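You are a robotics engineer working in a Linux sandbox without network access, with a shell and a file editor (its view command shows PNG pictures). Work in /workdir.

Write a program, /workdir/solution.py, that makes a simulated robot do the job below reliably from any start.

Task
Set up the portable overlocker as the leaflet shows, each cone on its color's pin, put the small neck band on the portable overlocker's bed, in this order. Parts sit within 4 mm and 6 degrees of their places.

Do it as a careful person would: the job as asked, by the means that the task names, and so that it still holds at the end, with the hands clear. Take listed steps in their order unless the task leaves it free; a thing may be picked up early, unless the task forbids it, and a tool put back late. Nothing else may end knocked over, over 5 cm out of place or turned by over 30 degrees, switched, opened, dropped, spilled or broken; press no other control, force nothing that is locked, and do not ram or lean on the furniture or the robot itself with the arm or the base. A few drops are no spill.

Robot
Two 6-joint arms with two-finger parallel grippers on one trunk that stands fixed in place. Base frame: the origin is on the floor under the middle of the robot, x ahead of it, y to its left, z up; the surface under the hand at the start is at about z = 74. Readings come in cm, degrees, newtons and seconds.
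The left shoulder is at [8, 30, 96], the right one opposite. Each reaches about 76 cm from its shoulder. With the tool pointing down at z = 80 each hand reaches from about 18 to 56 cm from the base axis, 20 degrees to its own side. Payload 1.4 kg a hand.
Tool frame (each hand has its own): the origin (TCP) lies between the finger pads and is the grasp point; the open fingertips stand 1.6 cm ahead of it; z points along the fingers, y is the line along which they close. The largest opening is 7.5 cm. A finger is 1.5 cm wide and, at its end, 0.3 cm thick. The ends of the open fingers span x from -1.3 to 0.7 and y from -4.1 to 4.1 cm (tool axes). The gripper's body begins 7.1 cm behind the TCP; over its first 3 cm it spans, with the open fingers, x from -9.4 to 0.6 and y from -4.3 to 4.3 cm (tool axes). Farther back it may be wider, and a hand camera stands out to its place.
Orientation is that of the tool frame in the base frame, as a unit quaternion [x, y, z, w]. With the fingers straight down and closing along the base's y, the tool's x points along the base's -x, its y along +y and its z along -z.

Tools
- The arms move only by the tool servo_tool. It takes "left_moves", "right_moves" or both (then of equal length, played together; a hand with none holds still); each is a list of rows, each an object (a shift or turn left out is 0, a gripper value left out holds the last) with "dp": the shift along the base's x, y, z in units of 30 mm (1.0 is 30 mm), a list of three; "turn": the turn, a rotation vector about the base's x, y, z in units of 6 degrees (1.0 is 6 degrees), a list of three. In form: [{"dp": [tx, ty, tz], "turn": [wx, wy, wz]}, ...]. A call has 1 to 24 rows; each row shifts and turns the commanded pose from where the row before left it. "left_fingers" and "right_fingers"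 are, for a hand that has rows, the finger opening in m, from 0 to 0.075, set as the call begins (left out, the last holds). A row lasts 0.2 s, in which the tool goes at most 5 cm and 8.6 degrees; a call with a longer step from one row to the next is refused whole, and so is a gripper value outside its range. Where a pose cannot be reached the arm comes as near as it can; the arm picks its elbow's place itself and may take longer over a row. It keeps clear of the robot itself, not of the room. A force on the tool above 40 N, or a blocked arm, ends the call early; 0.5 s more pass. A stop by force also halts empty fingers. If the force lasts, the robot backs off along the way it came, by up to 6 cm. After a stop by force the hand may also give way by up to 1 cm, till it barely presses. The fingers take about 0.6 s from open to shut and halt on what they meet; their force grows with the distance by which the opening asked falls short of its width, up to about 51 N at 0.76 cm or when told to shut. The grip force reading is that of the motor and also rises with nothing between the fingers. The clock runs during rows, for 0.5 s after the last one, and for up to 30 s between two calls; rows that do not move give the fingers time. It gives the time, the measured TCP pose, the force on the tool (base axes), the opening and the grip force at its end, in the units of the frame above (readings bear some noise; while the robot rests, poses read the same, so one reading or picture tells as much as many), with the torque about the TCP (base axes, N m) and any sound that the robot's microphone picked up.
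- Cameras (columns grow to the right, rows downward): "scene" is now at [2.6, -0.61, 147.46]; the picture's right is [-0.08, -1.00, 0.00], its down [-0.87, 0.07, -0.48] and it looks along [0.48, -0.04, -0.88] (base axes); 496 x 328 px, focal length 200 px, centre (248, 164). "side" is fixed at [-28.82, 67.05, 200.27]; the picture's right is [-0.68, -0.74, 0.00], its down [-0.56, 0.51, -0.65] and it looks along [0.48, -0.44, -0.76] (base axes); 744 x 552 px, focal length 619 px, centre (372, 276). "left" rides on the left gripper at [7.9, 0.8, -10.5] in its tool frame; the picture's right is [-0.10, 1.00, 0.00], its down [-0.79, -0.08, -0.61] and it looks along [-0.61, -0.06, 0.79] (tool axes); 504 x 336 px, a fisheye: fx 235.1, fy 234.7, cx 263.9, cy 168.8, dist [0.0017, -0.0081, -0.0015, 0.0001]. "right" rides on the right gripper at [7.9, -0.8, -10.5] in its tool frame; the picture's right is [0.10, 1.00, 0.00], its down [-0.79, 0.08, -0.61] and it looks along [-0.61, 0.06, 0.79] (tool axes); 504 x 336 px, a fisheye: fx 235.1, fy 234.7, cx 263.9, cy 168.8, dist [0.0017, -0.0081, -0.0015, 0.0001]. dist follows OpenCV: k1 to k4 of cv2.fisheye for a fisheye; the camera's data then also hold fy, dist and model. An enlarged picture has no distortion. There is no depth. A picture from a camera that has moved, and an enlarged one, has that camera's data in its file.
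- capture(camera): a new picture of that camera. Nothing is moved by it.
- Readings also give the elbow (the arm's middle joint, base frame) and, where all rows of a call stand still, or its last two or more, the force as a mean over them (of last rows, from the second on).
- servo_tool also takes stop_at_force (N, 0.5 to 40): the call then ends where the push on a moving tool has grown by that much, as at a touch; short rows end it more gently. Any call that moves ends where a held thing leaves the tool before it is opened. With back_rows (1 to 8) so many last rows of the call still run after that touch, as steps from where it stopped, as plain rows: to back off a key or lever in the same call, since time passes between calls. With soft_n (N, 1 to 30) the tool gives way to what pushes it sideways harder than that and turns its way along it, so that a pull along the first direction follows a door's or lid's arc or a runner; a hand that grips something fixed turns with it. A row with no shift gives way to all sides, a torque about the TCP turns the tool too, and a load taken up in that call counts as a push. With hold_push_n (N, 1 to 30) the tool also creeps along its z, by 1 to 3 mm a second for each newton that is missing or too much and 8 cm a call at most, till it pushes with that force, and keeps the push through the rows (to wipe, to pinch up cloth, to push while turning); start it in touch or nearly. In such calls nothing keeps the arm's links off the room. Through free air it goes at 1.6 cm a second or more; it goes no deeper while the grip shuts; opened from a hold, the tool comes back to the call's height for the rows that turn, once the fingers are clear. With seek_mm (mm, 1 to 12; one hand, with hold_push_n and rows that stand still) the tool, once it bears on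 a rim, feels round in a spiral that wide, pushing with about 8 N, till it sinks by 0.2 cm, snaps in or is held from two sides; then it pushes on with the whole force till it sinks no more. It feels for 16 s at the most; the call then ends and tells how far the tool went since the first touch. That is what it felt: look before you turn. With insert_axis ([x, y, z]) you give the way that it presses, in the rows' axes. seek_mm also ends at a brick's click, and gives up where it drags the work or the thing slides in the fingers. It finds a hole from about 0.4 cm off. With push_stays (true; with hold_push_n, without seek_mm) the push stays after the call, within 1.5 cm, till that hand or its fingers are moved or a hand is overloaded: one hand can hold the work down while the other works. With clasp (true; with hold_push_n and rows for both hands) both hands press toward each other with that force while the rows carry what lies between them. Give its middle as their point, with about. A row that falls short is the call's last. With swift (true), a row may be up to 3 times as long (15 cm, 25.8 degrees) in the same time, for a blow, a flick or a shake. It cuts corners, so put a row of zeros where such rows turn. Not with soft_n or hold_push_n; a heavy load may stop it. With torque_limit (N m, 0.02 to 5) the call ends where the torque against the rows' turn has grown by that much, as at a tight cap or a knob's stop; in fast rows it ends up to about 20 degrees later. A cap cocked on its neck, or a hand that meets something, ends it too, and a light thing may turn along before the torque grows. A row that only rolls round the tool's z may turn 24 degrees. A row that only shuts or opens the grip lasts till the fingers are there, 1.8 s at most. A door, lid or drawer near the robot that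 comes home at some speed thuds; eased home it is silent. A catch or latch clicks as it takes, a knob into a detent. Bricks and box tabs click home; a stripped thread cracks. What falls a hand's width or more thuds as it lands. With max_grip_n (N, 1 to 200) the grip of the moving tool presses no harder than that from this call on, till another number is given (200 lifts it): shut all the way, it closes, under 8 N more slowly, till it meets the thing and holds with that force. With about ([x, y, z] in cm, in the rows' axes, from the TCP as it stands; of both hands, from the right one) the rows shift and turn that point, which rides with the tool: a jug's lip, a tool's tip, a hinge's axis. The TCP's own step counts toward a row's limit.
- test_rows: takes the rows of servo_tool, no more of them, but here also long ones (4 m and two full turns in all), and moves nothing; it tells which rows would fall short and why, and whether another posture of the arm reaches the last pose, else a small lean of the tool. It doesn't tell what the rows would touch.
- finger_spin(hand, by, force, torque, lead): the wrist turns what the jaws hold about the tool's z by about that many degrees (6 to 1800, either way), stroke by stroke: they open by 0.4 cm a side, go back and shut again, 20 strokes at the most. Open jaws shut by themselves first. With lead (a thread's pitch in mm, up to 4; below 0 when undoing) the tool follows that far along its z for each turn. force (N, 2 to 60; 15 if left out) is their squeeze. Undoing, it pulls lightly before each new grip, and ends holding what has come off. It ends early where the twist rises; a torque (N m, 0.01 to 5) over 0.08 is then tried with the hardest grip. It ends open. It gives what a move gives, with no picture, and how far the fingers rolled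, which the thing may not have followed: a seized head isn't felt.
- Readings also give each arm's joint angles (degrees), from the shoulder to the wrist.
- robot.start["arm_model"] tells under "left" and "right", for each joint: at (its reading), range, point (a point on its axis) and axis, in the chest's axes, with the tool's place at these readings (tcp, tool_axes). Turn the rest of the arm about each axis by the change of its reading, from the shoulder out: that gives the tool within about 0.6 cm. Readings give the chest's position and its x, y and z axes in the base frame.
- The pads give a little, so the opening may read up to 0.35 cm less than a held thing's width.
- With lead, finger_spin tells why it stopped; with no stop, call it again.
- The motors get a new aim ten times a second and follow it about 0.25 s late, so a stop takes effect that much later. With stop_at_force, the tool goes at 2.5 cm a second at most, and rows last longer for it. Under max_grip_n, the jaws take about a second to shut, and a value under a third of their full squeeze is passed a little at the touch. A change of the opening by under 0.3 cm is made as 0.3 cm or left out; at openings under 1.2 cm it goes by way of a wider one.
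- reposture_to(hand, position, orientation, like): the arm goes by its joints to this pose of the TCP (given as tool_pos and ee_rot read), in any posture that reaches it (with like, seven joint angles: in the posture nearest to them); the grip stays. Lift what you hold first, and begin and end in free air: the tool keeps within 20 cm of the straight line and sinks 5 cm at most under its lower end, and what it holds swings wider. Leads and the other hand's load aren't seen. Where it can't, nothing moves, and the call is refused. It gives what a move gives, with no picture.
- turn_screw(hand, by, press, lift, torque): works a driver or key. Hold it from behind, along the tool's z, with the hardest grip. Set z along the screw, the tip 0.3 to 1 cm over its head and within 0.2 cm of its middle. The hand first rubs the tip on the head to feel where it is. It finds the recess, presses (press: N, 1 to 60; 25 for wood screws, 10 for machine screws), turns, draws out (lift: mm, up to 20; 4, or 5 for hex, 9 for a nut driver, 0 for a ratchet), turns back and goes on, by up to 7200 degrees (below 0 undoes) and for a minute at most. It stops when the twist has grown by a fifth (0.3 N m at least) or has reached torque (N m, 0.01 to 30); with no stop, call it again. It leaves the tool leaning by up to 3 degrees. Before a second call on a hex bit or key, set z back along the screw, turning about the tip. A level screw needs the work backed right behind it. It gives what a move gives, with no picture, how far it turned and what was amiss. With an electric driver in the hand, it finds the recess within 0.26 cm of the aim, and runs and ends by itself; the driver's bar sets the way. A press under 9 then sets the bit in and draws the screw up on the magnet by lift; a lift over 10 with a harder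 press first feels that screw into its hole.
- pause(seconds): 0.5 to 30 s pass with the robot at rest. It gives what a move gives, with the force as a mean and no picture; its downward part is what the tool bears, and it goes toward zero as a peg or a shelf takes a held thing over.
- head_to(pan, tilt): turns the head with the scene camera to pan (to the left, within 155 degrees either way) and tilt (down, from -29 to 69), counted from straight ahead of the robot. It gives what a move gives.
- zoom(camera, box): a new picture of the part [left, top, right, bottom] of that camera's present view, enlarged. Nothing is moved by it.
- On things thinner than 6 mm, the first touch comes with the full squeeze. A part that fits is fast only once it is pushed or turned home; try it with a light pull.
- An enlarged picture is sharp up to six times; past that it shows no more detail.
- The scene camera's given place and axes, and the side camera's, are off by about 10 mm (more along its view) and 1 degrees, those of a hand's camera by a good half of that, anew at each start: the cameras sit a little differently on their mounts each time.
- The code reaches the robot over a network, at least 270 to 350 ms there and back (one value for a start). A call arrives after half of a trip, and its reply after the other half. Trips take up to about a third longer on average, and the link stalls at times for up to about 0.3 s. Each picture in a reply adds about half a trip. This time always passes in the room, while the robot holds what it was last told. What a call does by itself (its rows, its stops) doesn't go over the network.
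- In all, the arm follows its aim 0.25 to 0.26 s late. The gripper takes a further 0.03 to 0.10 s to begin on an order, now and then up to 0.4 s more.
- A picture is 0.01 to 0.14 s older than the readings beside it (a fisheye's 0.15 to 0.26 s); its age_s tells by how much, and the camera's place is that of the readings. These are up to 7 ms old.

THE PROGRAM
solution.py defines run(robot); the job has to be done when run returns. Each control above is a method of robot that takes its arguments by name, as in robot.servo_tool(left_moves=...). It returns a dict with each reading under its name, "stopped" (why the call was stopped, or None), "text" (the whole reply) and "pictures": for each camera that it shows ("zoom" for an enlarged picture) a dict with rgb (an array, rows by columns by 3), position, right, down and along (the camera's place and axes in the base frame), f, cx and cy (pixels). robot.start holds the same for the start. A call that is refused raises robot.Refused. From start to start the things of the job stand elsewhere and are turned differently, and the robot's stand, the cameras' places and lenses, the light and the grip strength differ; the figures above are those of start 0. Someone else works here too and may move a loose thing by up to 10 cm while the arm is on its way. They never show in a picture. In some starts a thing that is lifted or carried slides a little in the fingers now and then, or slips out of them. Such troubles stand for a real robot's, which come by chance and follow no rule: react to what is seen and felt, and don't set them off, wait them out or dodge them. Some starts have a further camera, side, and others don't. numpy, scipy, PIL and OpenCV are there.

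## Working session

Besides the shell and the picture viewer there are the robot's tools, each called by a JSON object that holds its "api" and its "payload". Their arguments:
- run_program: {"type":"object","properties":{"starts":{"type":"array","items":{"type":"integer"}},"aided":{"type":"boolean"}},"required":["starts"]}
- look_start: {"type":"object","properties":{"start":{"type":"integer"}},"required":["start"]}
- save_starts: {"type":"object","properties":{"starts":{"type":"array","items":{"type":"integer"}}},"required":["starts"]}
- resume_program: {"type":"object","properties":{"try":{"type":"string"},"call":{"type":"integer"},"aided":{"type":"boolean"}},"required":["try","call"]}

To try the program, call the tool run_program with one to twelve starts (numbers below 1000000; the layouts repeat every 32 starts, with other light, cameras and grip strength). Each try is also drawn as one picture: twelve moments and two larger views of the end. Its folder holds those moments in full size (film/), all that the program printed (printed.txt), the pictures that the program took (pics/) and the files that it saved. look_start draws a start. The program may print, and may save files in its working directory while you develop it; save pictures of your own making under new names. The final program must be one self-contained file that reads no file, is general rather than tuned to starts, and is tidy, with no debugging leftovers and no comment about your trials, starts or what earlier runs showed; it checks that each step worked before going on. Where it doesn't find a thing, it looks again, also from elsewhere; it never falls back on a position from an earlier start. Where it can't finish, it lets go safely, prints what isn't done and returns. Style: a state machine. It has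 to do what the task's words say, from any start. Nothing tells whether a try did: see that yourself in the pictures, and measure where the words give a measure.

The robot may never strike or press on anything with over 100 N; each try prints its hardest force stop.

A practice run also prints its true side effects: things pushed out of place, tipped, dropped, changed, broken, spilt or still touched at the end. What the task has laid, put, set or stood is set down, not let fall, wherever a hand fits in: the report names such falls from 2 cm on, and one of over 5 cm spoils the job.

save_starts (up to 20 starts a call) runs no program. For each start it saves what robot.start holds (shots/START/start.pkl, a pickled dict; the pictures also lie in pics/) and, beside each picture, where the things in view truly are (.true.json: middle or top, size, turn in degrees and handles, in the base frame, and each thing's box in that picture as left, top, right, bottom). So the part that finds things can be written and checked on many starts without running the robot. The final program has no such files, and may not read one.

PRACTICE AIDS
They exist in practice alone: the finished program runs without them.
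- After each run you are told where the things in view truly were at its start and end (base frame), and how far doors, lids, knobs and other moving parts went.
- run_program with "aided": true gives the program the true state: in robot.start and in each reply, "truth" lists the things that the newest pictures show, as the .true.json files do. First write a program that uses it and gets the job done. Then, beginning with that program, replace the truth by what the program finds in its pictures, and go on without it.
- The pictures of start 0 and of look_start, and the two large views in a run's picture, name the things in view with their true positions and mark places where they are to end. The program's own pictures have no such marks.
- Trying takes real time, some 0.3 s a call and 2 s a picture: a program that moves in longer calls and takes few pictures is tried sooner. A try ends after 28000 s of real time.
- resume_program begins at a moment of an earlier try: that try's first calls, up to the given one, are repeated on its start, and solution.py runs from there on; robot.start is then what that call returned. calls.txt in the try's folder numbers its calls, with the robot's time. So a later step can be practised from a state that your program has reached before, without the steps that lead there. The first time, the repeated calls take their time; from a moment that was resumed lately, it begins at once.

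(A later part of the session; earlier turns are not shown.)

```bash
cd /workdir && dev/lg 027_start16 survey mount | awk -F'[[|]' '($2>=72 && $2<=190) || ($2>=485 && $2<=566)' | cut -c1-150
```

```text
[74|144|80] refit trim catcher q0.85 at [10.18 -50.33 1.03] t1.6 y-0.2 d1.74/1.5 err [-0.52 -0.76 0.23] T 0 yaw -2.0
[74|144|83] == PLAN trim catcher 2.6 right w0.25 [52.51 -37.98 75.03] 0.9(t36 h-89) 0.8(t35 h89) final 
[77|151|86] refit trim catcher q0.10 at [10.18 -50.33 1.03] t1.6 y-0.2 d0.00/0.0 err [-5.01 -6.94 0.23] T 0 yaw 3.0
[77|151|86] !! SETBACK the trim catcher is not where it was
[77|151|86] == RECOVER trim catcher
[85|156|96] == PLAN trim catcher 2.1 right w0.25 [58.21 -31.21 74.28] 0.3(t50 h4) 1.5(t50 h-1) final 
[88|171|100] refit trim catcher q0.86 at [15.19 -44.29 1.25] t1.5 y3.5 d1.39/1.1 err [0. -0.89 0.45] T 0 yaw 3.0
[88|171|102] == PLAN trim catcher 2.1 right w0.25 [57.61 -32.01 75.25] 0.3(t51 h2) 1.5(t50 h-1) final 
[91|177|105] refit trim catcher q0.71 at [15.68 -44.28 1.06] t1.9 y3.2 d0.52/0.6 err [0.48 -0.88 0.26] T 0 yaw 3.0
[93|181|106] refit trim catcher q0.73 at [15.53 -44.01 1.17] t2.6 y2.8 d0.33/1.0 err [0.33 -0.58 0.37] T 0 yaw 3.0
[95|186|108] grip 0.23 of 0.25
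[97|187|110] refit trim catcher q0.69 at [15.08 -44.06 3.76] t3.0 y2.0 d0.20/1.0 err [0.13 -0.51 0.46] T 2 yaw 3.0
[99|190|111] learn right q0.30 n48 [0. 0. 0. 0. 0. 0.]
[99|190|111] refit trim catcher q0.82 at [9.61 -29.89 4.3 ] t0.4 y-0.4 d0.02/0.2 err [0.19 -0.43 0.3 ] T 1 yaw 1.0
[100|190|112] learn right q0.28 n44 [0. 0. 0. 0. 0. 0.]
[101|190|113] refit trim catcher q0.60 at [9.35 -29.99 4.28] t0.5 y0.6 d0.28/1.0 err [-0.07 -0.52 0.28] T 1 yaw 1.0
[104|194|115] learn right q0.27 n40 [0. 0. 0. 0. 0. 0.]
[105|194|116] refit trim catcher q0.95 at [9.71 -29.76 3.56] t0.3 y-1.3 d0.02/0.1 err [-0.11 -0.52 0.26] T 1 yaw -1.0
[109|201|120] lower F2 from [-0.03 0.01 1.39] h 1.17 [0.63 0.12] [-2. -2. 8.]
[111|203|121] learn right q0.23 n32 [0. 0. 0. 0. 0. 0.]
[112|203|122] refit trim catcher q0.88 at [9.77 -29.75 3.43] t0.4 y-1.0 d0.10/0.7 err [-0.14 -0.62 0.33] T 1 yaw -1.0
[114|205|123] learn right q0.27 n38 [0. 0. 0. 0. 0. 0.]
[115|205|124] refit trim catcher q0.92 at [9.82 -29.75 3.44] t0.4 y-1.2 d0.05/0.3 err [-0.08 -0.61 0.24] T 1 yaw -1.0
[119|212|128] lower F2 from [-0.01 -0.01 1.32] h 1.21 [0.64 0.11] [-2. -1. 6.]
[121|214|129] learn right q0.25 n34 [0. 0. 0. 0. 0. 0.]
[122|214|130] refit trim catcher q0.89 at [9.57 -29.79 3.52] t0.6 y-0.6 d0.08/0.9 err [-0.13 -0.56 0.42] T 1 yaw -1.0
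[124|216|131] learn right q0.34 n48 [0.12 0.31 -0.13 0.07 -0.13 -0.04]
[125|216|131] refit trim catcher q0.91 at [9.79 -29.31 3.41] t0.1 y-0.9 d0.06/0.4 err [-0.02 -0.17 0.21] T 1 yaw -1.0
[129|223|134] lower F2 from [0.42 -0.02 1.56] h 1.14 [0.91 0.14] [1. -1. 4.]
[131|225|135] learn right q0.29 n38 [0. 0. 0. 0. 0. 0.]
[132|225|136] refit trim catcher q0.80 at [9.99 -29.77 3.5 ] t0.3 y-0.6 d0.09/0.6 err [-0.02 -0.45 0.3 ] T 1 yaw -1.0
[134|227|137] learn right q0.42 n58 [-0.07 0.28 -0.06 0.14 0.02 -0.09]
[135|227|138] refit trim catcher q0.88 at [9.51 -29.46 3.34] t0.8 y-0.9 d0.11/0.7 err [0.02 0.1 0.24] T 1 yaw -1.0
[138|233|141] lower F2 from [-0.04 -0.11 1.38] h 0.94 [0.12 -0.02] [-7. -3. 7.]
[140|235|143] learn right q0.32 n43 [-0.04 0.1 -0.07 0. -0.02 -0.02]
[141|235|144] refit trim catcher q0.74 at [9.47 -29.8 3.44] t3.6 y-1.0 d0.25/3.8 err [0.15 -0.08 -0.16] T 1 yaw -1.0
[143|237|145] learn right q0.27 n40 [0. 0. 0. 0. 0. 0.]
[144|237|146] refit trim catcher q0.74 at [9.72 -29.64 3.75] t2.0 y-0.5 d0.16/1.8 err [0.14 -0.07 -0.05] T 4 yaw -1.0
[149|245|149] lower F2 from [-0.16 0.19 1.31] h 0.80 [0.14 0.32] [-2. -1. 4.]
[151|247|151] learn right q0.29 n42 [0. 0. 0. 0. 0. 0.]
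[152|247|151] refit trim catcher q0.71 at [9.53 -29.67 3.82] t0.7 y-1.0 d0.16/1.2 err [0.02 -0.1 0.12] T 4 yaw -1.0
[154|249|152] learn right q0.29 n41 [0. 0. 0. 0. 0. 0.]
[155|249|153] refit trim catcher q0.65 at [9.65 -29.84 3.51] t1.1 y-1.0 d0.09/0.8 err [0.14 -0.16 0.01] T 5 yaw -1.0
[159|256|156] lower F2 from [-0.03 -0.06 1.4 ] h 0.56 [0.19 -0.01] [-7. -3. 11.]
[161|258|158] learn right q0.31 n46 [-0.05 0.02 -0.09 0.01 0.01 0. ]
[162|258|158] refit trim catcher q0.74 at [9.54 -29.72 3.85] t2.3 y-0.7 d0.14/2.2 err [0.05 -0.04 0.05] T 6 yaw -1.0
[164|260|160] learn right q0.30 n43 [0. 0. 0. 0. 0. 0.]
[165|260|160] refit trim catcher q0.83 at [9.85 -29.56 3.6 ] t1.6 y-1.2 d0.04/1.4 err [0.05 0.03 -0. ] T 4 yaw -2.0
[169|267|165] lower F2 from [0.36 0.05 1.41] h 1.05 [0.87 0.17] [-2. -1. 6.]
[171|269|167] learn right q0.35 n46 [-0.02 0.14 -0.04 0.03 0.01 -0.04]
[172|269|167] refit trim catcher q0.76 at [10.1 -29.66 3.42] t1.0 y-1.1 d0.08/1.0 err [0.09 -0.09 0.02] T 3 yaw -1.0
[174|271|169] learn right q0.30 n43 [-0.02 0.01 -0.02 -0. 0.04 -0.01]
[175|271|169] refit trim catcher q0.69 at [9.36 -29.91 3.29] t1.8 y-1.4 d0.14/1.4 err [0.2 -0.06 -0.01] T 3 yaw -1.0
[178|278|173] lower F2 from [-0.3 -0.04 1.36] h 0.25 [0.17 0.05] [0. -1. 4.]
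[181|282|175] learn right q0.48 n73 [-0.02 0.08 -0.03 -0.02 0.04 0. ]
[182|282|176] refit trim catcher q0.74 at [9.58 -29.69 1.32] t0.5 y-0.3 d0.28/2.3 err [-0.03 0.04 0.12] T 0 yaw -1.0
[190|288|182] == PLAN holder 0.5 left w3.3 [35.3 22.39 74.44] 0.2(t20 h-4) 0.3(t20 h-21) final 
[485|816|520] == PLAN thread tree 1.6 right w1.45 [53.03 -44.09 74.77] 1.0(t75 h49) 0.6(t76 h49) final 
[488|831|525] learn right q0.66 n102 [0.08 0.26 0.23 0.53 0.18 0.12]
[488|831|525] refit thread tree q0.54 at [10.8 -56.47 0.73] t1.3 y-1.9 d0.06/0.8 err [0.1 0.07 -0.08] T 1 yaw -2.0
[490|834|527] refit thread tree q0.72 at [10.78 -56.5 0.72] t1.5 y-1.9 d0.04/0.2 err [0.04 0.08 -0.09] T 1 yaw -2.0
[492|839|529] grip 1.4 of 1.45
[494|841|531] refit thread tree q0.68 at [10.58 -56.72 5.97] t2.0 y-1.9 d0.20/0.5 err [-0.05 0.1 0.06] T 1 yaw -2.0
[497|852|538] refit thread tree q0.66 at [0.3 0.22 8.98] t1.1 y-1.8 d0.31/1.4 err [0.28 0.37 -0.23] T 1 yaw -1.0
[503|862|549] refit thread tree q0.27 at [0.38 -0.06 8.88] t1.7 y-1.7 d0.31/1.7 err [0.21 0.49 -0.22] T 1 yaw -1.0
[503|862|549] !! SETBACK the thread tree is not in the hand as it was
[503|862|549] == RECOVER thread tree
[512|873|561] == PLAN thread tree 1.0 right w1.45 [30.37 -31.82 116.35] None 1.0(t76 h50) final 
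[515|885|568] refit thread tree q0.68 at [0.3 0.42 9.02] t1.7 y-1.1 d0.26/1.2 err [0.23 0.43 -0.19] T 2 yaw 0.0
[519|891|575] refit thread tree q0.38 at [0.48 0.64 9.15] t2.1 y-1.2 d0.31/0.4 err [0.24 0.58 -0.06] T 2 yaw 0.0
[526|897|582] refit thread tree q0.47 at [-0.19 -0.22 7.78] t0.4 y-0.4 d0.13/0.8 err [-0.01 0.48 -0.12] T 4 yaw 0.0
[529|905|587] lower F2 from [0.08 -0.02 3.45] h 2.73 [0.61 0.55] [0. -1. 2.]
[533|906|592] refit thread tree q0.38 at [0.18 0.04 7.42] t0.3 y-0.8 d0.17/0.2 err [-0.07 0.38 -0.18] T 4 yaw -1.0
[537|910|596] refit thread tree q0.41 at [-0.11 -0.21 7.96] t1.1 y-0.9 d0.16/0.5 err [-0.16 0.4 -0.14] T 4 yaw -1.0
[541|919|603] lower F2 from [-0.02 -0.04 3.58] h 2.08 [0.53 0.56] [1. 1. 1.]
[542|922|607] lower F5 from [0.53 0.56 2.08] h -0.30 [0.8 0.86] [-1. -2. 4.]
[546|926|611] refit thread tree q0.94 at [-0.13 -0.03 3.54] t1.4 y-0.7 d1.33/4.0 err [-0.18 0.01 0.04] T 1 yaw -1.0
[556|940|619] == PLAN neck band 2.0 right w0.7 [31.67 -31.15 74.97] 0.4(t1 h6) 1.6(t0 h0) final 
[559|952|623] refit neck band q0.99 at [-10.53 -44.87 0.91] t1.6 y89.8 d1.06/1.2 err [-0.01 -0.37 0.82] T None yaw None
[561|955|624] refit neck band q0.94 at [-10.62 -44.73 0.64] t2.7 y89.9 d0.31/1.7 err [-0.1 -0.23 0.55] T None yaw None
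[565|966|629] grip 7.5 of 0.7
[565|966|629] !! SETBACK the grasp missed the neck band
[565|966|629] == RECOVER neck band
```

```bash
cd /workdir && ls runs/025_start4 | grep -v -e jpg -e snap; grep -n "squeeze" src/f_parts.py; cat src/f_parts.py | sed -n 1,106p; sed -n 560,567p runs/027_start16/calls.txt; grep -n "band" runs/025_start4/log.txt | cut -c1-150 | tail; tail -30 runs/025_start4/calls.txt
```

```text
calls.txt
film
film.png
fits.pkl
log.txt
pics
printed.txt
solution.py
36:    def __init__(self, shapes, turns, grasps, lift, squeeze, showy=0, falls=(), stand=None, soft=False):
37:        self.body, self.grasps, self.lift, self.squeeze = Body(shapes), grasps, lift, squeeze


# --------------------------------------------------------------------------- how each thing is taken

SHUT = 0.12  # fingers closer than this hold nothing


class Grasp:
    """A tool pose in a part's frame; the fingers meet it at width and come with gap to spare on each side.

    Its cost counts always, its sway only when the part is seated with it.
    """

    def __init__(self, spot, R, width, cost, gap=1.0, finger_point=(-0.1, 0, 1.1), sway=0.0):
        self.pose = Pose(spot - R @ finger_point, R)
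        self.width, self.cost, self.sway = width, cost, sway
        self.opening = min(width + 2 * gap, MAX_OPENING)

    def holds(self, opening):
        return max(self.width - 0.8, SHUT) < opening < self.width + 0.8

    def at(self, pose):
        """The same grasp as it truly came about."""
        other = copy(self)
        other.pose = pose
        return other


class Kind:
    """What all parts of one sort have in common.

    It is known by the shape that shows most of its colour; falls are the turns by which it may lie otherwise than upright.
    A part with a stand cannot stand upright without it.
    """

    def __init__(self, shapes, turns, grasps, lift, squeeze, showy=0, falls=(), stand=None, soft=False):
        self.body, self.grasps, self.lift, self.squeeze = Body(shapes), grasps, lift, squeeze
        self.round, self.stand, self.soft = turns > 2, stand, soft
        self.symmetries = about(2, np.arange(turns) * 360 / turns)
        low, high = self.body.bounds()
        self.middle, self.skin = (low + high) / 2, skin_points(self.body)
        self.showy, self.colour = shapes[showy], shapes[showy].colour
        self.rests = [Pose(-min(self.skin @ R[2]) * Z, R) for R in map(spin, [0 * Z, *falls])]

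    def turnings(self, rest, step):
        """The distinct orientations of a rest, in steps about the vertical."""
        period = 360 if 1 < rest.tilt < 179 else step if self.round else 180
        return about(2, np.arange(0, period, step)) @ rest.R


def skin_points(body):
    """Points spread over the body's edges and sides."""
    eyes = 500 * np.array([X, Y, X + Y, X - Y, Z + 0.01 * X])
    points = np.vstack([s.outline(eye)[:, :3] for s in body.shapes if s.weight for eye in eyes])
    chosen, room = [], np.full(len(points), np.inf)
    while room.max() > 1.1:
        chosen.append(points[room.argmax()])
        room = np.minimum(room, np.linalg.norm(points - chosen[-1], axis=1))
    return np.array(chosen)


def lean_cost(tilt, best):
    return ((tilt - best) / 60) ** 2


def holder_kind():
    grasps = [Grasp(1.75 * Z, aimed(0, tilt), 3.3, lean_cost(tilt, 15), 0.9) for tilt in range(-90, 91, 10)]
    return Kind(holder_shapes(), 36, grasps, 3.0, 15, 1, [110.6 * X, 180 * X])


def cone_kind(colour):
    grasps = [Grasp(height * Z, aimed(0, tilt), width, lean_cost(tilt, 25) + cost, 0.9)
              for height, width, cost in ((7.6, 4.5, 0), (5.2, 4.95, 0.5)) for tilt in range(-80, 91, 10)]
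    grasps += [Grasp(height * Z, aimed(0, sign * tilt), width, 1.5 + tilt / 100, 0.9)
               for height, width in ((5.2, 4.95), (3.4, 5.3)) for tilt in range(100, 151, 10) for sign in (1, -1)]
    return Kind(cone_shapes(colour), 36, grasps, 3.0, 20, falls=[95.5 * X])


def extension_kind():
    grasps = [Grasp((x, 0, 6.2), aimed(0, tilt), 5.5, lean_cost(tilt, 10) + abs(x) / 2, 0.9,
                    (0.6 if tilt >= 0 else -0.45, 0, FINGER_TIP))
              for x in (0, -2) for tilt in range(-40, 51, 10)]
    return Kind(extension_shapes(), 2, grasps, 3.0, 45)


def catcher_kind():
    grasps = [Grasp((x, y, 2.8), aimed(0, tilt), 0.25, lean_cost(tilt, 15) + abs(x) / 6, 0.7)
              for x in (0, -1.5, -3) for y in (-2.12, 2.12) for tilt in range(-40, 61, 10)]
    grasps += [Grasp((x, y, 2.9), aimed(90, tilt), 0.25, lean_cost(tilt, 15) + 0.8 + abs(y) / 2, 0.7)
               for x in (-5.37, 5.37) for y in (0, -0.5) for tilt in range(-40, 51, 5)]
    return Kind(catcher_shapes(), 2, grasps, 3.0, 30)


def tree_kind():
    grasps = [Grasp((x, 0, 27.9), aimed(0, tilt), 1.4, lean_cost(tilt, 30) + abs(x) / 3, 1.1, (-0.3, 0, 0.8), 4.0)
              for x in (0, -2.6) for tilt in range(-40, 81, 10)]
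    grasps += [Grasp(height * Z, aimed(yaw, tilt), width, lean_cost(tilt, 70) + cost, 1.0, (-0.4, 0, depth))
               for height, width, depth, cost in ((15.0, 1.45, 0.3, 0), (11.0, 0.9, 0.7, 0.5))
               for yaw in range(0, 180, 10) for tilt in (55, 62, 69, 76, 83, 90)]
    return Kind(tree_shapes(), 2, grasps, 5.5, 45, 5, stand=block_shapes())


def band_kind():
    grasps = [Grasp(0.5 * Z, aimed(0, tilt), 0.7, lean_cost(tilt, 0), 3.4, (0.6 if tilt >= 0 else -0.45, 0, FINGER_TIP))
              for tilt in range(-30, 41, 10)]
    return Kind(band_shapes(), 2, grasps, 6.0, 45, soft=True)
560 954.9 s servo_tool
561 955.3 s capture
562 957.3 s servo_tool
563 960.2 s servo_tool
564 963.9 s servo_tool
565 965.8 s servo_tool
566 968.2 s servo_tool
567 973.1 s servo_tool
250:[438|728|425] == PLAN neck band 2.0 right w0.7 [ 24.59 -44.69  74.61] 0.3(t0 h-94) 1.6(t0 h0) final  
251:[438|728|425] == APPROACH neck band
252:[441|738|428] refit neck band q0.77 at [-11.14 -42.75   0.81] t0.6 y88.3 d0.51/0.8 err [0.06 0.24 0.72] true tilt None yaw None
253:[441|738|428] == GRASP neck band
254:[443|742|430] refit neck band q0.74 at [-11.15 -42.81   0.77] t0.7 y88.1 d0.07/0.2 err [0.05 0.19 0.68] true tilt None yaw None
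257:[448|752|439] == CARRY neck band
258:[452|768|459] == SEAT neck band
261:[455|776|467] == CHECK neck band
262:[456|776|468] refit neck band q0.48 at [-12.27 -16.72   9.92] t1.6 y-91.3 d1.27/1.7 err [-1.67 -0.12 -0.67] true tilt None yaw None
436 729.9 s zoom
437 730.3 s zoom
438 730.8 s zoom
439 733.7 s servo_tool
440 738.5 s servo_tool
441 738.9 s capture
442 741.8 s servo_tool
443 742.1 s capture
444 744.0 s servo_tool
445 746.2 s servo_tool
446 750.0 s servo_tool
447 752.4 s servo_tool
448 752.8 s capture
449 759.2 s servo_tool
450 763.6 s servo_tool
451 768.1 s servo_tool
452 768.4 s capture
453 772.1 s servo_tool
454 773.9 s servo_tool
455 776.0 s servo_tool
456 776.3 s capture
457 781.3 s servo_tool
458 785.4 s servo_tool
459 785.7 s capture
460 786.2 s zoom
461 786.7 s zoom
462 787.2 s zoom
463 787.7 s zoom
464 788.2 s zoom
465 788.6 s zoom
```

```bash
cd /workdir && cat src/c_vision.py
```

```text
# --------------------------------------------------------------------------- pictures

CONE_COLOURS = ('blue', 'green', 'red', 'yellow')
COLOUR_NAMES = CONE_COLOURS + ('teal', 'white', 'grey', 'dark', 'metal', 'lit')
HUES = {  # hue, its half range and the least saturation
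    'blue': (218, 18, 0.36), 'green': (137, 20, 0.28), 'red': (356, 12, 0.36), 'yellow': (50, 11, 0.52),
    'teal': (178, 19, 0.22), 'wood': (37, 18, 0.15)}


def ramp(value, zero, one):
    return np.clip((value - zero) / (one - zero), 0, 1)


CLIPPED = 248


def white_in(rgb):
    """The colour of well-lit white in a picture that shows some."""
    pixels = np.asarray(rgb)[::2, ::2].reshape(-1, 3) + 1.0
    least = pixels.min(1)
    low, high = np.percentile(least, [95, 99])
    white = np.median(pixels[(least >= low) & (least <= high)], 0)
    for _ in range(3):
        shade = pixels / white
        plain = pixels[(np.ptp(shade, axis=1) < 0.13 * shade.max(1)) & (shade.min(1) > 0.6) & (pixels.max(1) < CLIPPED)]
        if len(plain) > 100:
            cast = np.median(plain / plain.mean(1, keepdims=True), 0)
            white = cast * white.min() / cast.min()
    return white


def round_kernel(radius):
    return cv2.getStructuringElement(cv2.MORPH_ELLIPSE, (2 * radius + 1,) * 2)


class Picture:
    """A camera picture with its place in the room and its white-balanced colour classes."""

    def __init__(self, data, white=None):
        self.rgb = np.asarray(data['rgb'])
        self.f = np.array([data['f'], data.get('fy', data['f'])], float)
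        self.c = np.array([data['cx'], data['cy']], float) - 0.5
        self.dist = data.get('dist')
        u, _, v = np.linalg.svd(np.array([data['right'], data['down'], data['along']], float).T)
        self.given = self.pose = Pose(data['position'], u @ v)
        self.image = cv2.GaussianBlur(self.rgb.astype(np.float32), (0, 0), 0.6)
        self.free = np.ones(self.rgb.shape[:2], np.uint8)
        self.free[:2], self.free[-2:], self.free[:, :2], self.free[:, -2:] = 0, 0, 0, 0
        if self.dist is not None:
            rows, columns = np.indices(self.free.shape)
            self.free[np.hypot(columns - self.c[0], rows - self.c[1]) > 1.06 * self.f[0]] = 0
        self.white = np.asarray(white_in(self.rgb) if white is None else white, np.float32)
        self.hue, self.saturation, self.value = cv2.split(cv2.cvtColor((self.image + 2) / self.white, cv2.COLOR_RGB2HSV))
        self.blockers, self.classes = [], {}

    def colour(self, name, blur=0.0):
        """How much each pixel looks like the colour, from 0 to 1."""
        if (name, blur) not in self.classes:
            if blur:
                share = cv2.GaussianBlur(self.colour(name), (0, 0), blur)
            elif name in HUES:
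                hue, spread, least = HUES[name]
                share = (ramp(np.abs(wrap(self.hue - hue)), spread + 4, spread - 4)
                         * ramp(self.saturation, least - 0.07, least + 0.07) * ramp(self.value, 0.1, 0.2))
            elif name == 'white':
                share = ramp(self.saturation, 0.32, 0.2) * ramp(self.value, 0.34, 0.58) * (1 - self.colour('wood'))
            elif name == 'grey':
                cold = ramp(np.abs(wrap(self.hue - 215)), 70, 40)
                bright = ramp(self.value - 0.2 * cold * ramp(self.saturation, 0.02, 0.08), 0.75, 0.9)
                share = (ramp(self.saturation - 0.1 * cold, 0.28, 0.16) * ramp(self.value, 0.08, 0.22)
                         * (1 - 0.6 * bright) * (1 - self.colour('wood')))
            elif name == 'dark':
                share = ramp(self.value, 0.5, 0.28) * ramp(self.saturation * self.value, 0.2, 0.1)
            elif name == 'lit':
                share = ramp(self.value / cv2.GaussianBlur(self.value, (0, 0), 3), 0.98, 1.07)
            else:
                share = np.full_like(self.hue, 0.5)
            self.classes[name, blur] = share.astype(np.float32)
        return self.classes[name, blur]

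    def bend(self, angle):
        k, square = self.dist, angle * angle
        return 1 + square * (k[0] + square * (k[1] + square * (k[2] + square * k[3])))

    def project(self, points):
        local = self.pose.local(points)
        if self.dist is None:
            return local[..., :2] / np.maximum(local[..., 2:], 0.05) * self.f + self.c
        radius = np.maximum(np.hypot(local[..., 0], local[..., 1]), 1e-9)
        angle = np.minimum(np.arctan2(radius, local[..., 2]), 1.6)
        return local[..., :2] * (angle * self.bend(angle) / radius)[..., None] * self.f + self.c

    def rays(self, pixels):
        flat = (np.asarray(pixels, float) - self.c) / self.f
        if self.dist is None:
            return unit(np.concatenate([flat, np.ones_like(flat[..., :1])], -1)) @ self.pose.R.T
        angle = radius = np.maximum(np.linalg.norm(flat, axis=-1, keepdims=True), 1e-9)
        for _ in range(4):
            angle = radius / self.bend(angle)
        return np.concatenate([flat / radius * np.sin(angle), np.cos(angle)], -1) @ self.pose.R.T

    def on_level(self, pixels, z):
        """Where the pixels' rays meet the level plane at height z."""
        rays = self.rays(pixels)
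        return self.pose.p + rays * ((z - self.pose.p[2]) / np.minimum(rays[..., 2:], -1e-3))

    @staticmethod
    def sample(image, pixels):
        pixels = np.clip(pixels, -9, 9999).astype(np.float32)
        flat = pixels.reshape(-1, 1, 2) if pixels.ndim != 3 else pixels
        return cv2.remap(image, flat, None, cv2.INTER_LINEAR).reshape(pixels.shape[:-1] + image.shape[2:])

    def shows(self, pixels):
        return self.sample(self.free, pixels) > 0 if len(pixels) else np.zeros(0, bool)

    def silhouette(self, body, margin=0):
        """A mask of the pixels that the body covers."""
        mask = np.zeros_like(self.free)
        for piece in (piece for shape in body.solids for piece in shape.pieces):
            points = body.pose(piece)
            points = points[self.pose.local(points)[:, 2] > 0.5]
            if len(points) > 2:
                hull = cv2.convexHull((8 * np.clip(self.project(points), -4000, 4000)).round().astype(np.int32))
                cv2.fillConvexPoly(mask, hull, 1, shift=3)
        return cv2.dilate(mask, round_kernel(margin)) > 0


# --------------------------------------------------------------------------- fitting models to pictures

class Edges:
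    """The outline samples of a body that a picture should show."""

    def __init__(self, picture, body, others, pivot):
        eye = picture.pose.p
        rows, colours = body.outline(eye)
        keep = np.flatnonzero(rows[:, 9])
        pixels = picture.project(rows[keep, :3])
        lengths = np.linalg.norm(picture.project(rows[keep, :3] + rows[keep, 3:6]) - pixels, axis=1) * picture.shows(pixels)
        keep = keep[np.diff(np.cumsum(np.r_[0.5, np.minimum(lengths / SAMPLE_SPACING, 1)]).astype(int)) > 0]
        for blocker in [body, *others, *picture.blockers]:
            if len(keep):
                keep = keep[~blocker.hides(rows[keep, :3] + 0.04 * rows[keep, 6:9], eye)]
        self.picture, self.index, self.colours = picture, keep, colours[keep]
        self.points, self.weights, self.crease = rows[keep, :3], np.abs(rows[keep, 9]), rows[keep, 9] < 0
        self.pixels, self.threads = picture.project(self.points), self.colours < len(CONE_COLOURS)
        slopes = np.stack([picture.project(self.points + 0.01 * a) - self.pixels for a in np.eye(3)], -1) / 0.01
        along = unit(np.einsum('nij,nj->ni', slopes, rows[keep, 3:6]))
        across = along[:, ::-1] * [1, -1]
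        self.normals = across * np.where(np.einsum('ni,nij,nj->n', across, slopes, rows[keep, 6:9]) < 0, -1, 1)[:, None]
        turns = np.radians(np.cross((self.points - pivot)[:, None], slopes))
        self.motion = np.concatenate([slopes, turns], -1)
        self.motion_across = np.einsum('ni,nij->nj', self.normals, self.motion)

    def __len__(self):
        return len(self.index)

    def shares(self, pixels, blur=0.0, chosen=None):
        """How much each sample's pixels look like the colour that should lie within it."""
        colours = self.colours if chosen is None else self.colours[chosen]
        result = np.zeros(pixels.shape[:2], np.float32)
        for k in np.unique(colours):
            result[colours == k] = Picture.sample(self.picture.colour(COLOUR_NAMES[k], blur), pixels[colours == k])
        return result

    def contrast(self, twists, width):
        """For each twist of the body: how well its colour lies within the outline and not outside."""
        chosen = np.flatnonzero(~self.crease)
        chosen = chosen[::len(chosen) // 350 + 1]
        if not len(chosen):
            return np.zeros(len(twists))
        pixels = self.pixels[chosen, None] + (self.motion[chosen] @ twists.T).transpose(0, 2, 1)
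        step, blur = width * self.normals[chosen, None], round(0.6 * width)
        difference = self.shares(pixels - step, blur, chosen) - self.shares(pixels + step, blur, chosen)
        return self.weights[chosen] @ (difference * self.picture.shows(pixels)) * len(self) / len(chosen)

    def measure(self, reach):
        """Each sample's offset to the best edge within reach pixels, and how clear that edge is."""
        offsets = np.arange(-reach - 2.5, reach + 2.6, 0.5)
        pixels = self.pixels[:, None] + offsets[None, :, None] * self.normals[:, None]
        along = (self.normals[:, ::-1] * [1, -1])[:, None]
        profile = sum(Picture.sample(self.picture.image, pixels + k * along) for k in (-0.8, 0, 0.8)) / 3
        light = 0.3 * self.picture.white.mean() + 0.7 * profile.mean(2).max(1, keepdims=True)
        slope = np.linalg.norm(profile[:, 6:-4] - profile[:, 4:-6], axis=2) / light
        before, after = np.roll(slope, 1, axis=1), np.roll(slope, -1, axis=1)
        share = self.shares(pixels)
        within = np.maximum(share, self.shares(pixels - SHEEN * self.normals[:, None]) * self.threads[:, None])[:, 1:-9]
        fitting = (0.12 + 0.88 * within) * (1 - 0.7 * share[:, 9:-1] * within)
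        fitting[self.crease] = 0.6
        clear = ((slope > before) & (slope >= after)) * ramp(slope, 0.015, 0.13) * fitting
        clear[:, [0, -1]] = 0
        offsets = offsets[5:-5]
        rows, best = np.arange(len(self)), (clear * np.exp(-0.7 * (offsets / reach) ** 2)).argmax(1)
        a, b, c = before[rows, best], slope[rows, best], after[rows, best]
        return offsets[best] + np.clip(0.25 * (a - c) / np.minimum(a - 2 * b + c, -1e-9), -0.3, 0.3), clear[rows, best]


class Fit:
    """A body's fitted pose, the information that the pictures gave on it, and how much outline agreed."""

    def __init__(self, pose, information, agreed, expected, surprise):
        self.pose, self.information, self.agreed = pose, information, agreed
        self.quality = agreed / max(expected, 1.0)
        self.merit = self.quality - 0.004 * surprise


def spread(shift, turn):
    """Covariance of a twist from its standard deviations (one number or three each)."""
    return np.diag(np.r_[np.broadcast_to(shift, 3), np.broadcast_to(turn, 3)] ** 2)


def turned(covariance, R):
    """A twist covariance that is given in the axes R, in outer axes."""
    both = np.kron(np.eye(2), R)
    return both @ covariance @ both.T


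def search_pose(body, pictures, covariance, others, pivot):
    """Annealed random search for the twist under which the body's colours fill its outline."""
    generator, root = np.random.default_rng(0), np.linalg.cholesky(covariance)
    best, pose = np.zeros(6), body.pose
    for scale in (1.4, 0.8, 0.45, 0.25, 0.14, 0.08):
        here = pivot + (root @ best)[:3]
        views = [v for v in (Edges(p, body.at(pose), others, here) for p in pictures) if len(v)]
        if not views:
            break
        steps = np.vstack([np.zeros(6), scale * generator.standard_normal((700, 6))])
        blurs = [scale * np.median(np.linalg.norm(v.motion_across @ root, axis=1)) for v in views]
        scores = sum(v.contrast(steps @ root.T, np.clip(0.45 * b, 1.5, 7)) for v, b in zip(views, blurs))
        scores = scores - 0.004 * sum(v.weights.sum() for v in views) * ((best + steps) ** 2).sum(1)
        best = best + steps[np.argsort(-scores)[:4]].mean(0)
        pose = body.pose.moved(root @ best, pivot)
        if max(blurs) < 1.5:
            break
    return pose


def refined(body, pose, pictures, covariance, others, pivot):
    """The fit to the nearest edges, starting from this pose."""
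    anchor, prior = body.pose.local(pivot), np.linalg.inv(covariance)
    for reach in (6, 4, 3, 2):
        here = pose(anchor)
        views = [v for v in (Edges(p, body.at(pose), others, here) for p in pictures) if len(v)]
        if not views:
            return Fit(body.pose, np.zeros((6, 6)), 0.0, 0.0, 0.0)
        motion, weights = np.vstack([v.motion_across for v in views]), np.concatenate([v.weights for v in views])
        reach = min(reach, 2 + round(2 * np.sqrt(np.percentile((motion @ covariance * motion).sum(1), 80))))
        offsets, clear = (np.concatenate(x) for x in zip(*(v.measure(reach) for v in views)))
        away = np.r_[here - pivot, spin_of(pose.R @ body.pose.R.T)]
        step = np.zeros(6)
        for tolerance in np.linspace(0.6, 0.3, 4) * reach:
            trust = weights * clear / (1 + ((offsets - motion @ step) / tolerance) ** 2) ** 2
            information = (motion.T * trust) @ motion / EDGE_NOISE ** 2
            step = np.linalg.solve(information + prior, (motion.T * trust) @ offsets / EDGE_NOISE ** 2 - prior @ away)
        pose = pose.moved(step, here)
    agreed = weights @ ((np.abs(offsets - motion @ step) < 1.3) * ramp(clear, 0.1, 0.3))
    return Fit(pose, information, agreed, weights.sum(), (away + step) @ prior @ (away + step))


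def fit_pose(body, pictures, covariance, others=(), pivot=None, search=True):
    """Fits the body's outline to the pictures; its present pose and the covariance are the prior."""
    pivot = body.pose.p if pivot is None else pivot
    starts = [body.pose, search_pose(body, pictures, covariance, others, pivot)] if search else [body.pose]
    return max((refined(body, pose, pictures, covariance, others, pivot) for pose in starts), key=lambda fit: fit.merit)


SAMPLE_SPACING = 3.0  # pixels
SHEEN = 4.0  # pixels; so far from a cone's edge the thread's gloss may hide its colour
EDGE_NOISE = 1.0  # pixels; more than one sample's scatter, since neighbours err together
```

```bash
cd /workdir && grep -n -A14 "def grip" runs/025_start4/solution.py | head -24; python dev/mont.py 2>&1 | head -5; cat dev/mont.py; ls runs/027_start16/film; ls runs/027_start16/o05[5-7]*
```

```text
1931:    def grip(self, part, arm, grasp, hold):
1932-        """Shuts the fingers on the part, which is then this arm's load; cloth is gathered along the table."""
1933-        if part.kind.soft:
1934-            arm.glide(arm.tool.shifted(-2.5 * Z), 0.3, stop_at_force=5)
1935-            arm.send([STILL] * 5, 0, hold_push_n=3, insert_axis=[0, 0, -1], max_grip_n=part.kind.squeeze)
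1936-            part.pose = (arm.tool @ hold.inv()).shifted(0.5 * Z)
1937-        else:
1938-            arm.fingers(0, max_grip_n=part.kind.squeeze)
1939-        if not grasp.holds(arm.opening):
1940-            arm.fingers(grasp.opening)
1941-            raise Setback('the grasp missed the %s' % part.name)
1942-        centring = (hold.inv()(part.kind.middle) - arm.tool.local(part.middle))[1] * Y
1943-        part.arm, part.grasp, part.grip = arm, grasp, (arm.tool.inv() @ part.pose).shifted(centring)
1944-        part.ride()
1945-
--
2387:def grip(self,part,arm,grasp,hold):
2388-    try: _grip(self,part,arm,grasp,hold)
2389-    finally: say('grip',arm.opening,'of',grasp.width)
2390-Hands.grip=grip
2391-def traced(name):
2392-    f=getattr(Job,name)
2393-    def g(self):
2394-        if name not in('plan','survey'): say('==',name.upper(),self.step.name)
Traceback (most recent call last):
  File "/workdir/dev/mont.py", line 19, in <module>
    mont(sys.argv[4:],sys.argv[1],int(sys.argv[2]),float(sys.argv[3]))
                      ~~~~~~~~^^^
IndexError: list index out of range
import sys,cv2,numpy as np
def mont(files,out,cols=2,scale=1.0,crop=None,labels=None):
    ims=[]
    for i,f in enumerate(files):
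        im=cv2.imread(f) if isinstance(f,str) else f
        if im is None: im=np.zeros((100,100,3),np.uint8)
        if crop: im=im[crop[1]:crop[3],crop[0]:crop[2]]
        im=cv2.resize(im,None,fx=scale,fy=scale,interpolation=cv2.INTER_CUBIC if scale>1 else cv2.INTER_AREA)
        lab=labels[i] if labels else (f[-32:] if isinstance(f,str) else str(i))
        cv2.putText(im,lab,(3,12),cv2.FONT_HERSHEY_SIMPLEX,0.4,(0,255,255),1)
        ims.append(im)
    h=max(i.shape[0] for i in ims);w=max(i.shape[1] for i in ims)
    rows=(len(ims)+cols-1)//cols
    M=np.zeros((rows*h,cols*w,3),np.uint8)
    for k,i in enumerate(ims):
        M[k//cols*h:k//cols*h+i.shape[0],k%cols*w:k%cols*w+i.shape[1]]=i
    cv2.imwrite(out,M)
if __name__=='__main__':
    mont(sys.argv[4:],sys.argv[1],int(sys.argv[2]),float(sys.argv[3]))
00_0s.png
01_57s.png
02_114s.png
03_176s.png
04_270s.png
05_382s.png
06_495s.png
07_622s.png
08_736s.png
09_862s.png
10_974s.png
11_1113s.png
runs/027_start16/o0556_survey.jpg
runs/027_start16/o0559_band0.jpg
runs/027_start16/o0561_band0.jpg
runs/027_start16/o0574_survey.jpg
runs/027_start16/o0577_band0.jpg
```

```bash
cd /workdir && grep -h -e STOPPED -e SOUND runs/027_*/log.txt | cut -c1-170 | head -20; python dev/mont.py /tmp/m.png 2 0.8 runs/027_start16/o0561_band0.jpg runs/027_start16/o0577_band0.jpg
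```

```text
[281|496|304] STOPPED stopped in row 10 (left hand): the held thing left the tool; the commanded pose is now the measured one
```

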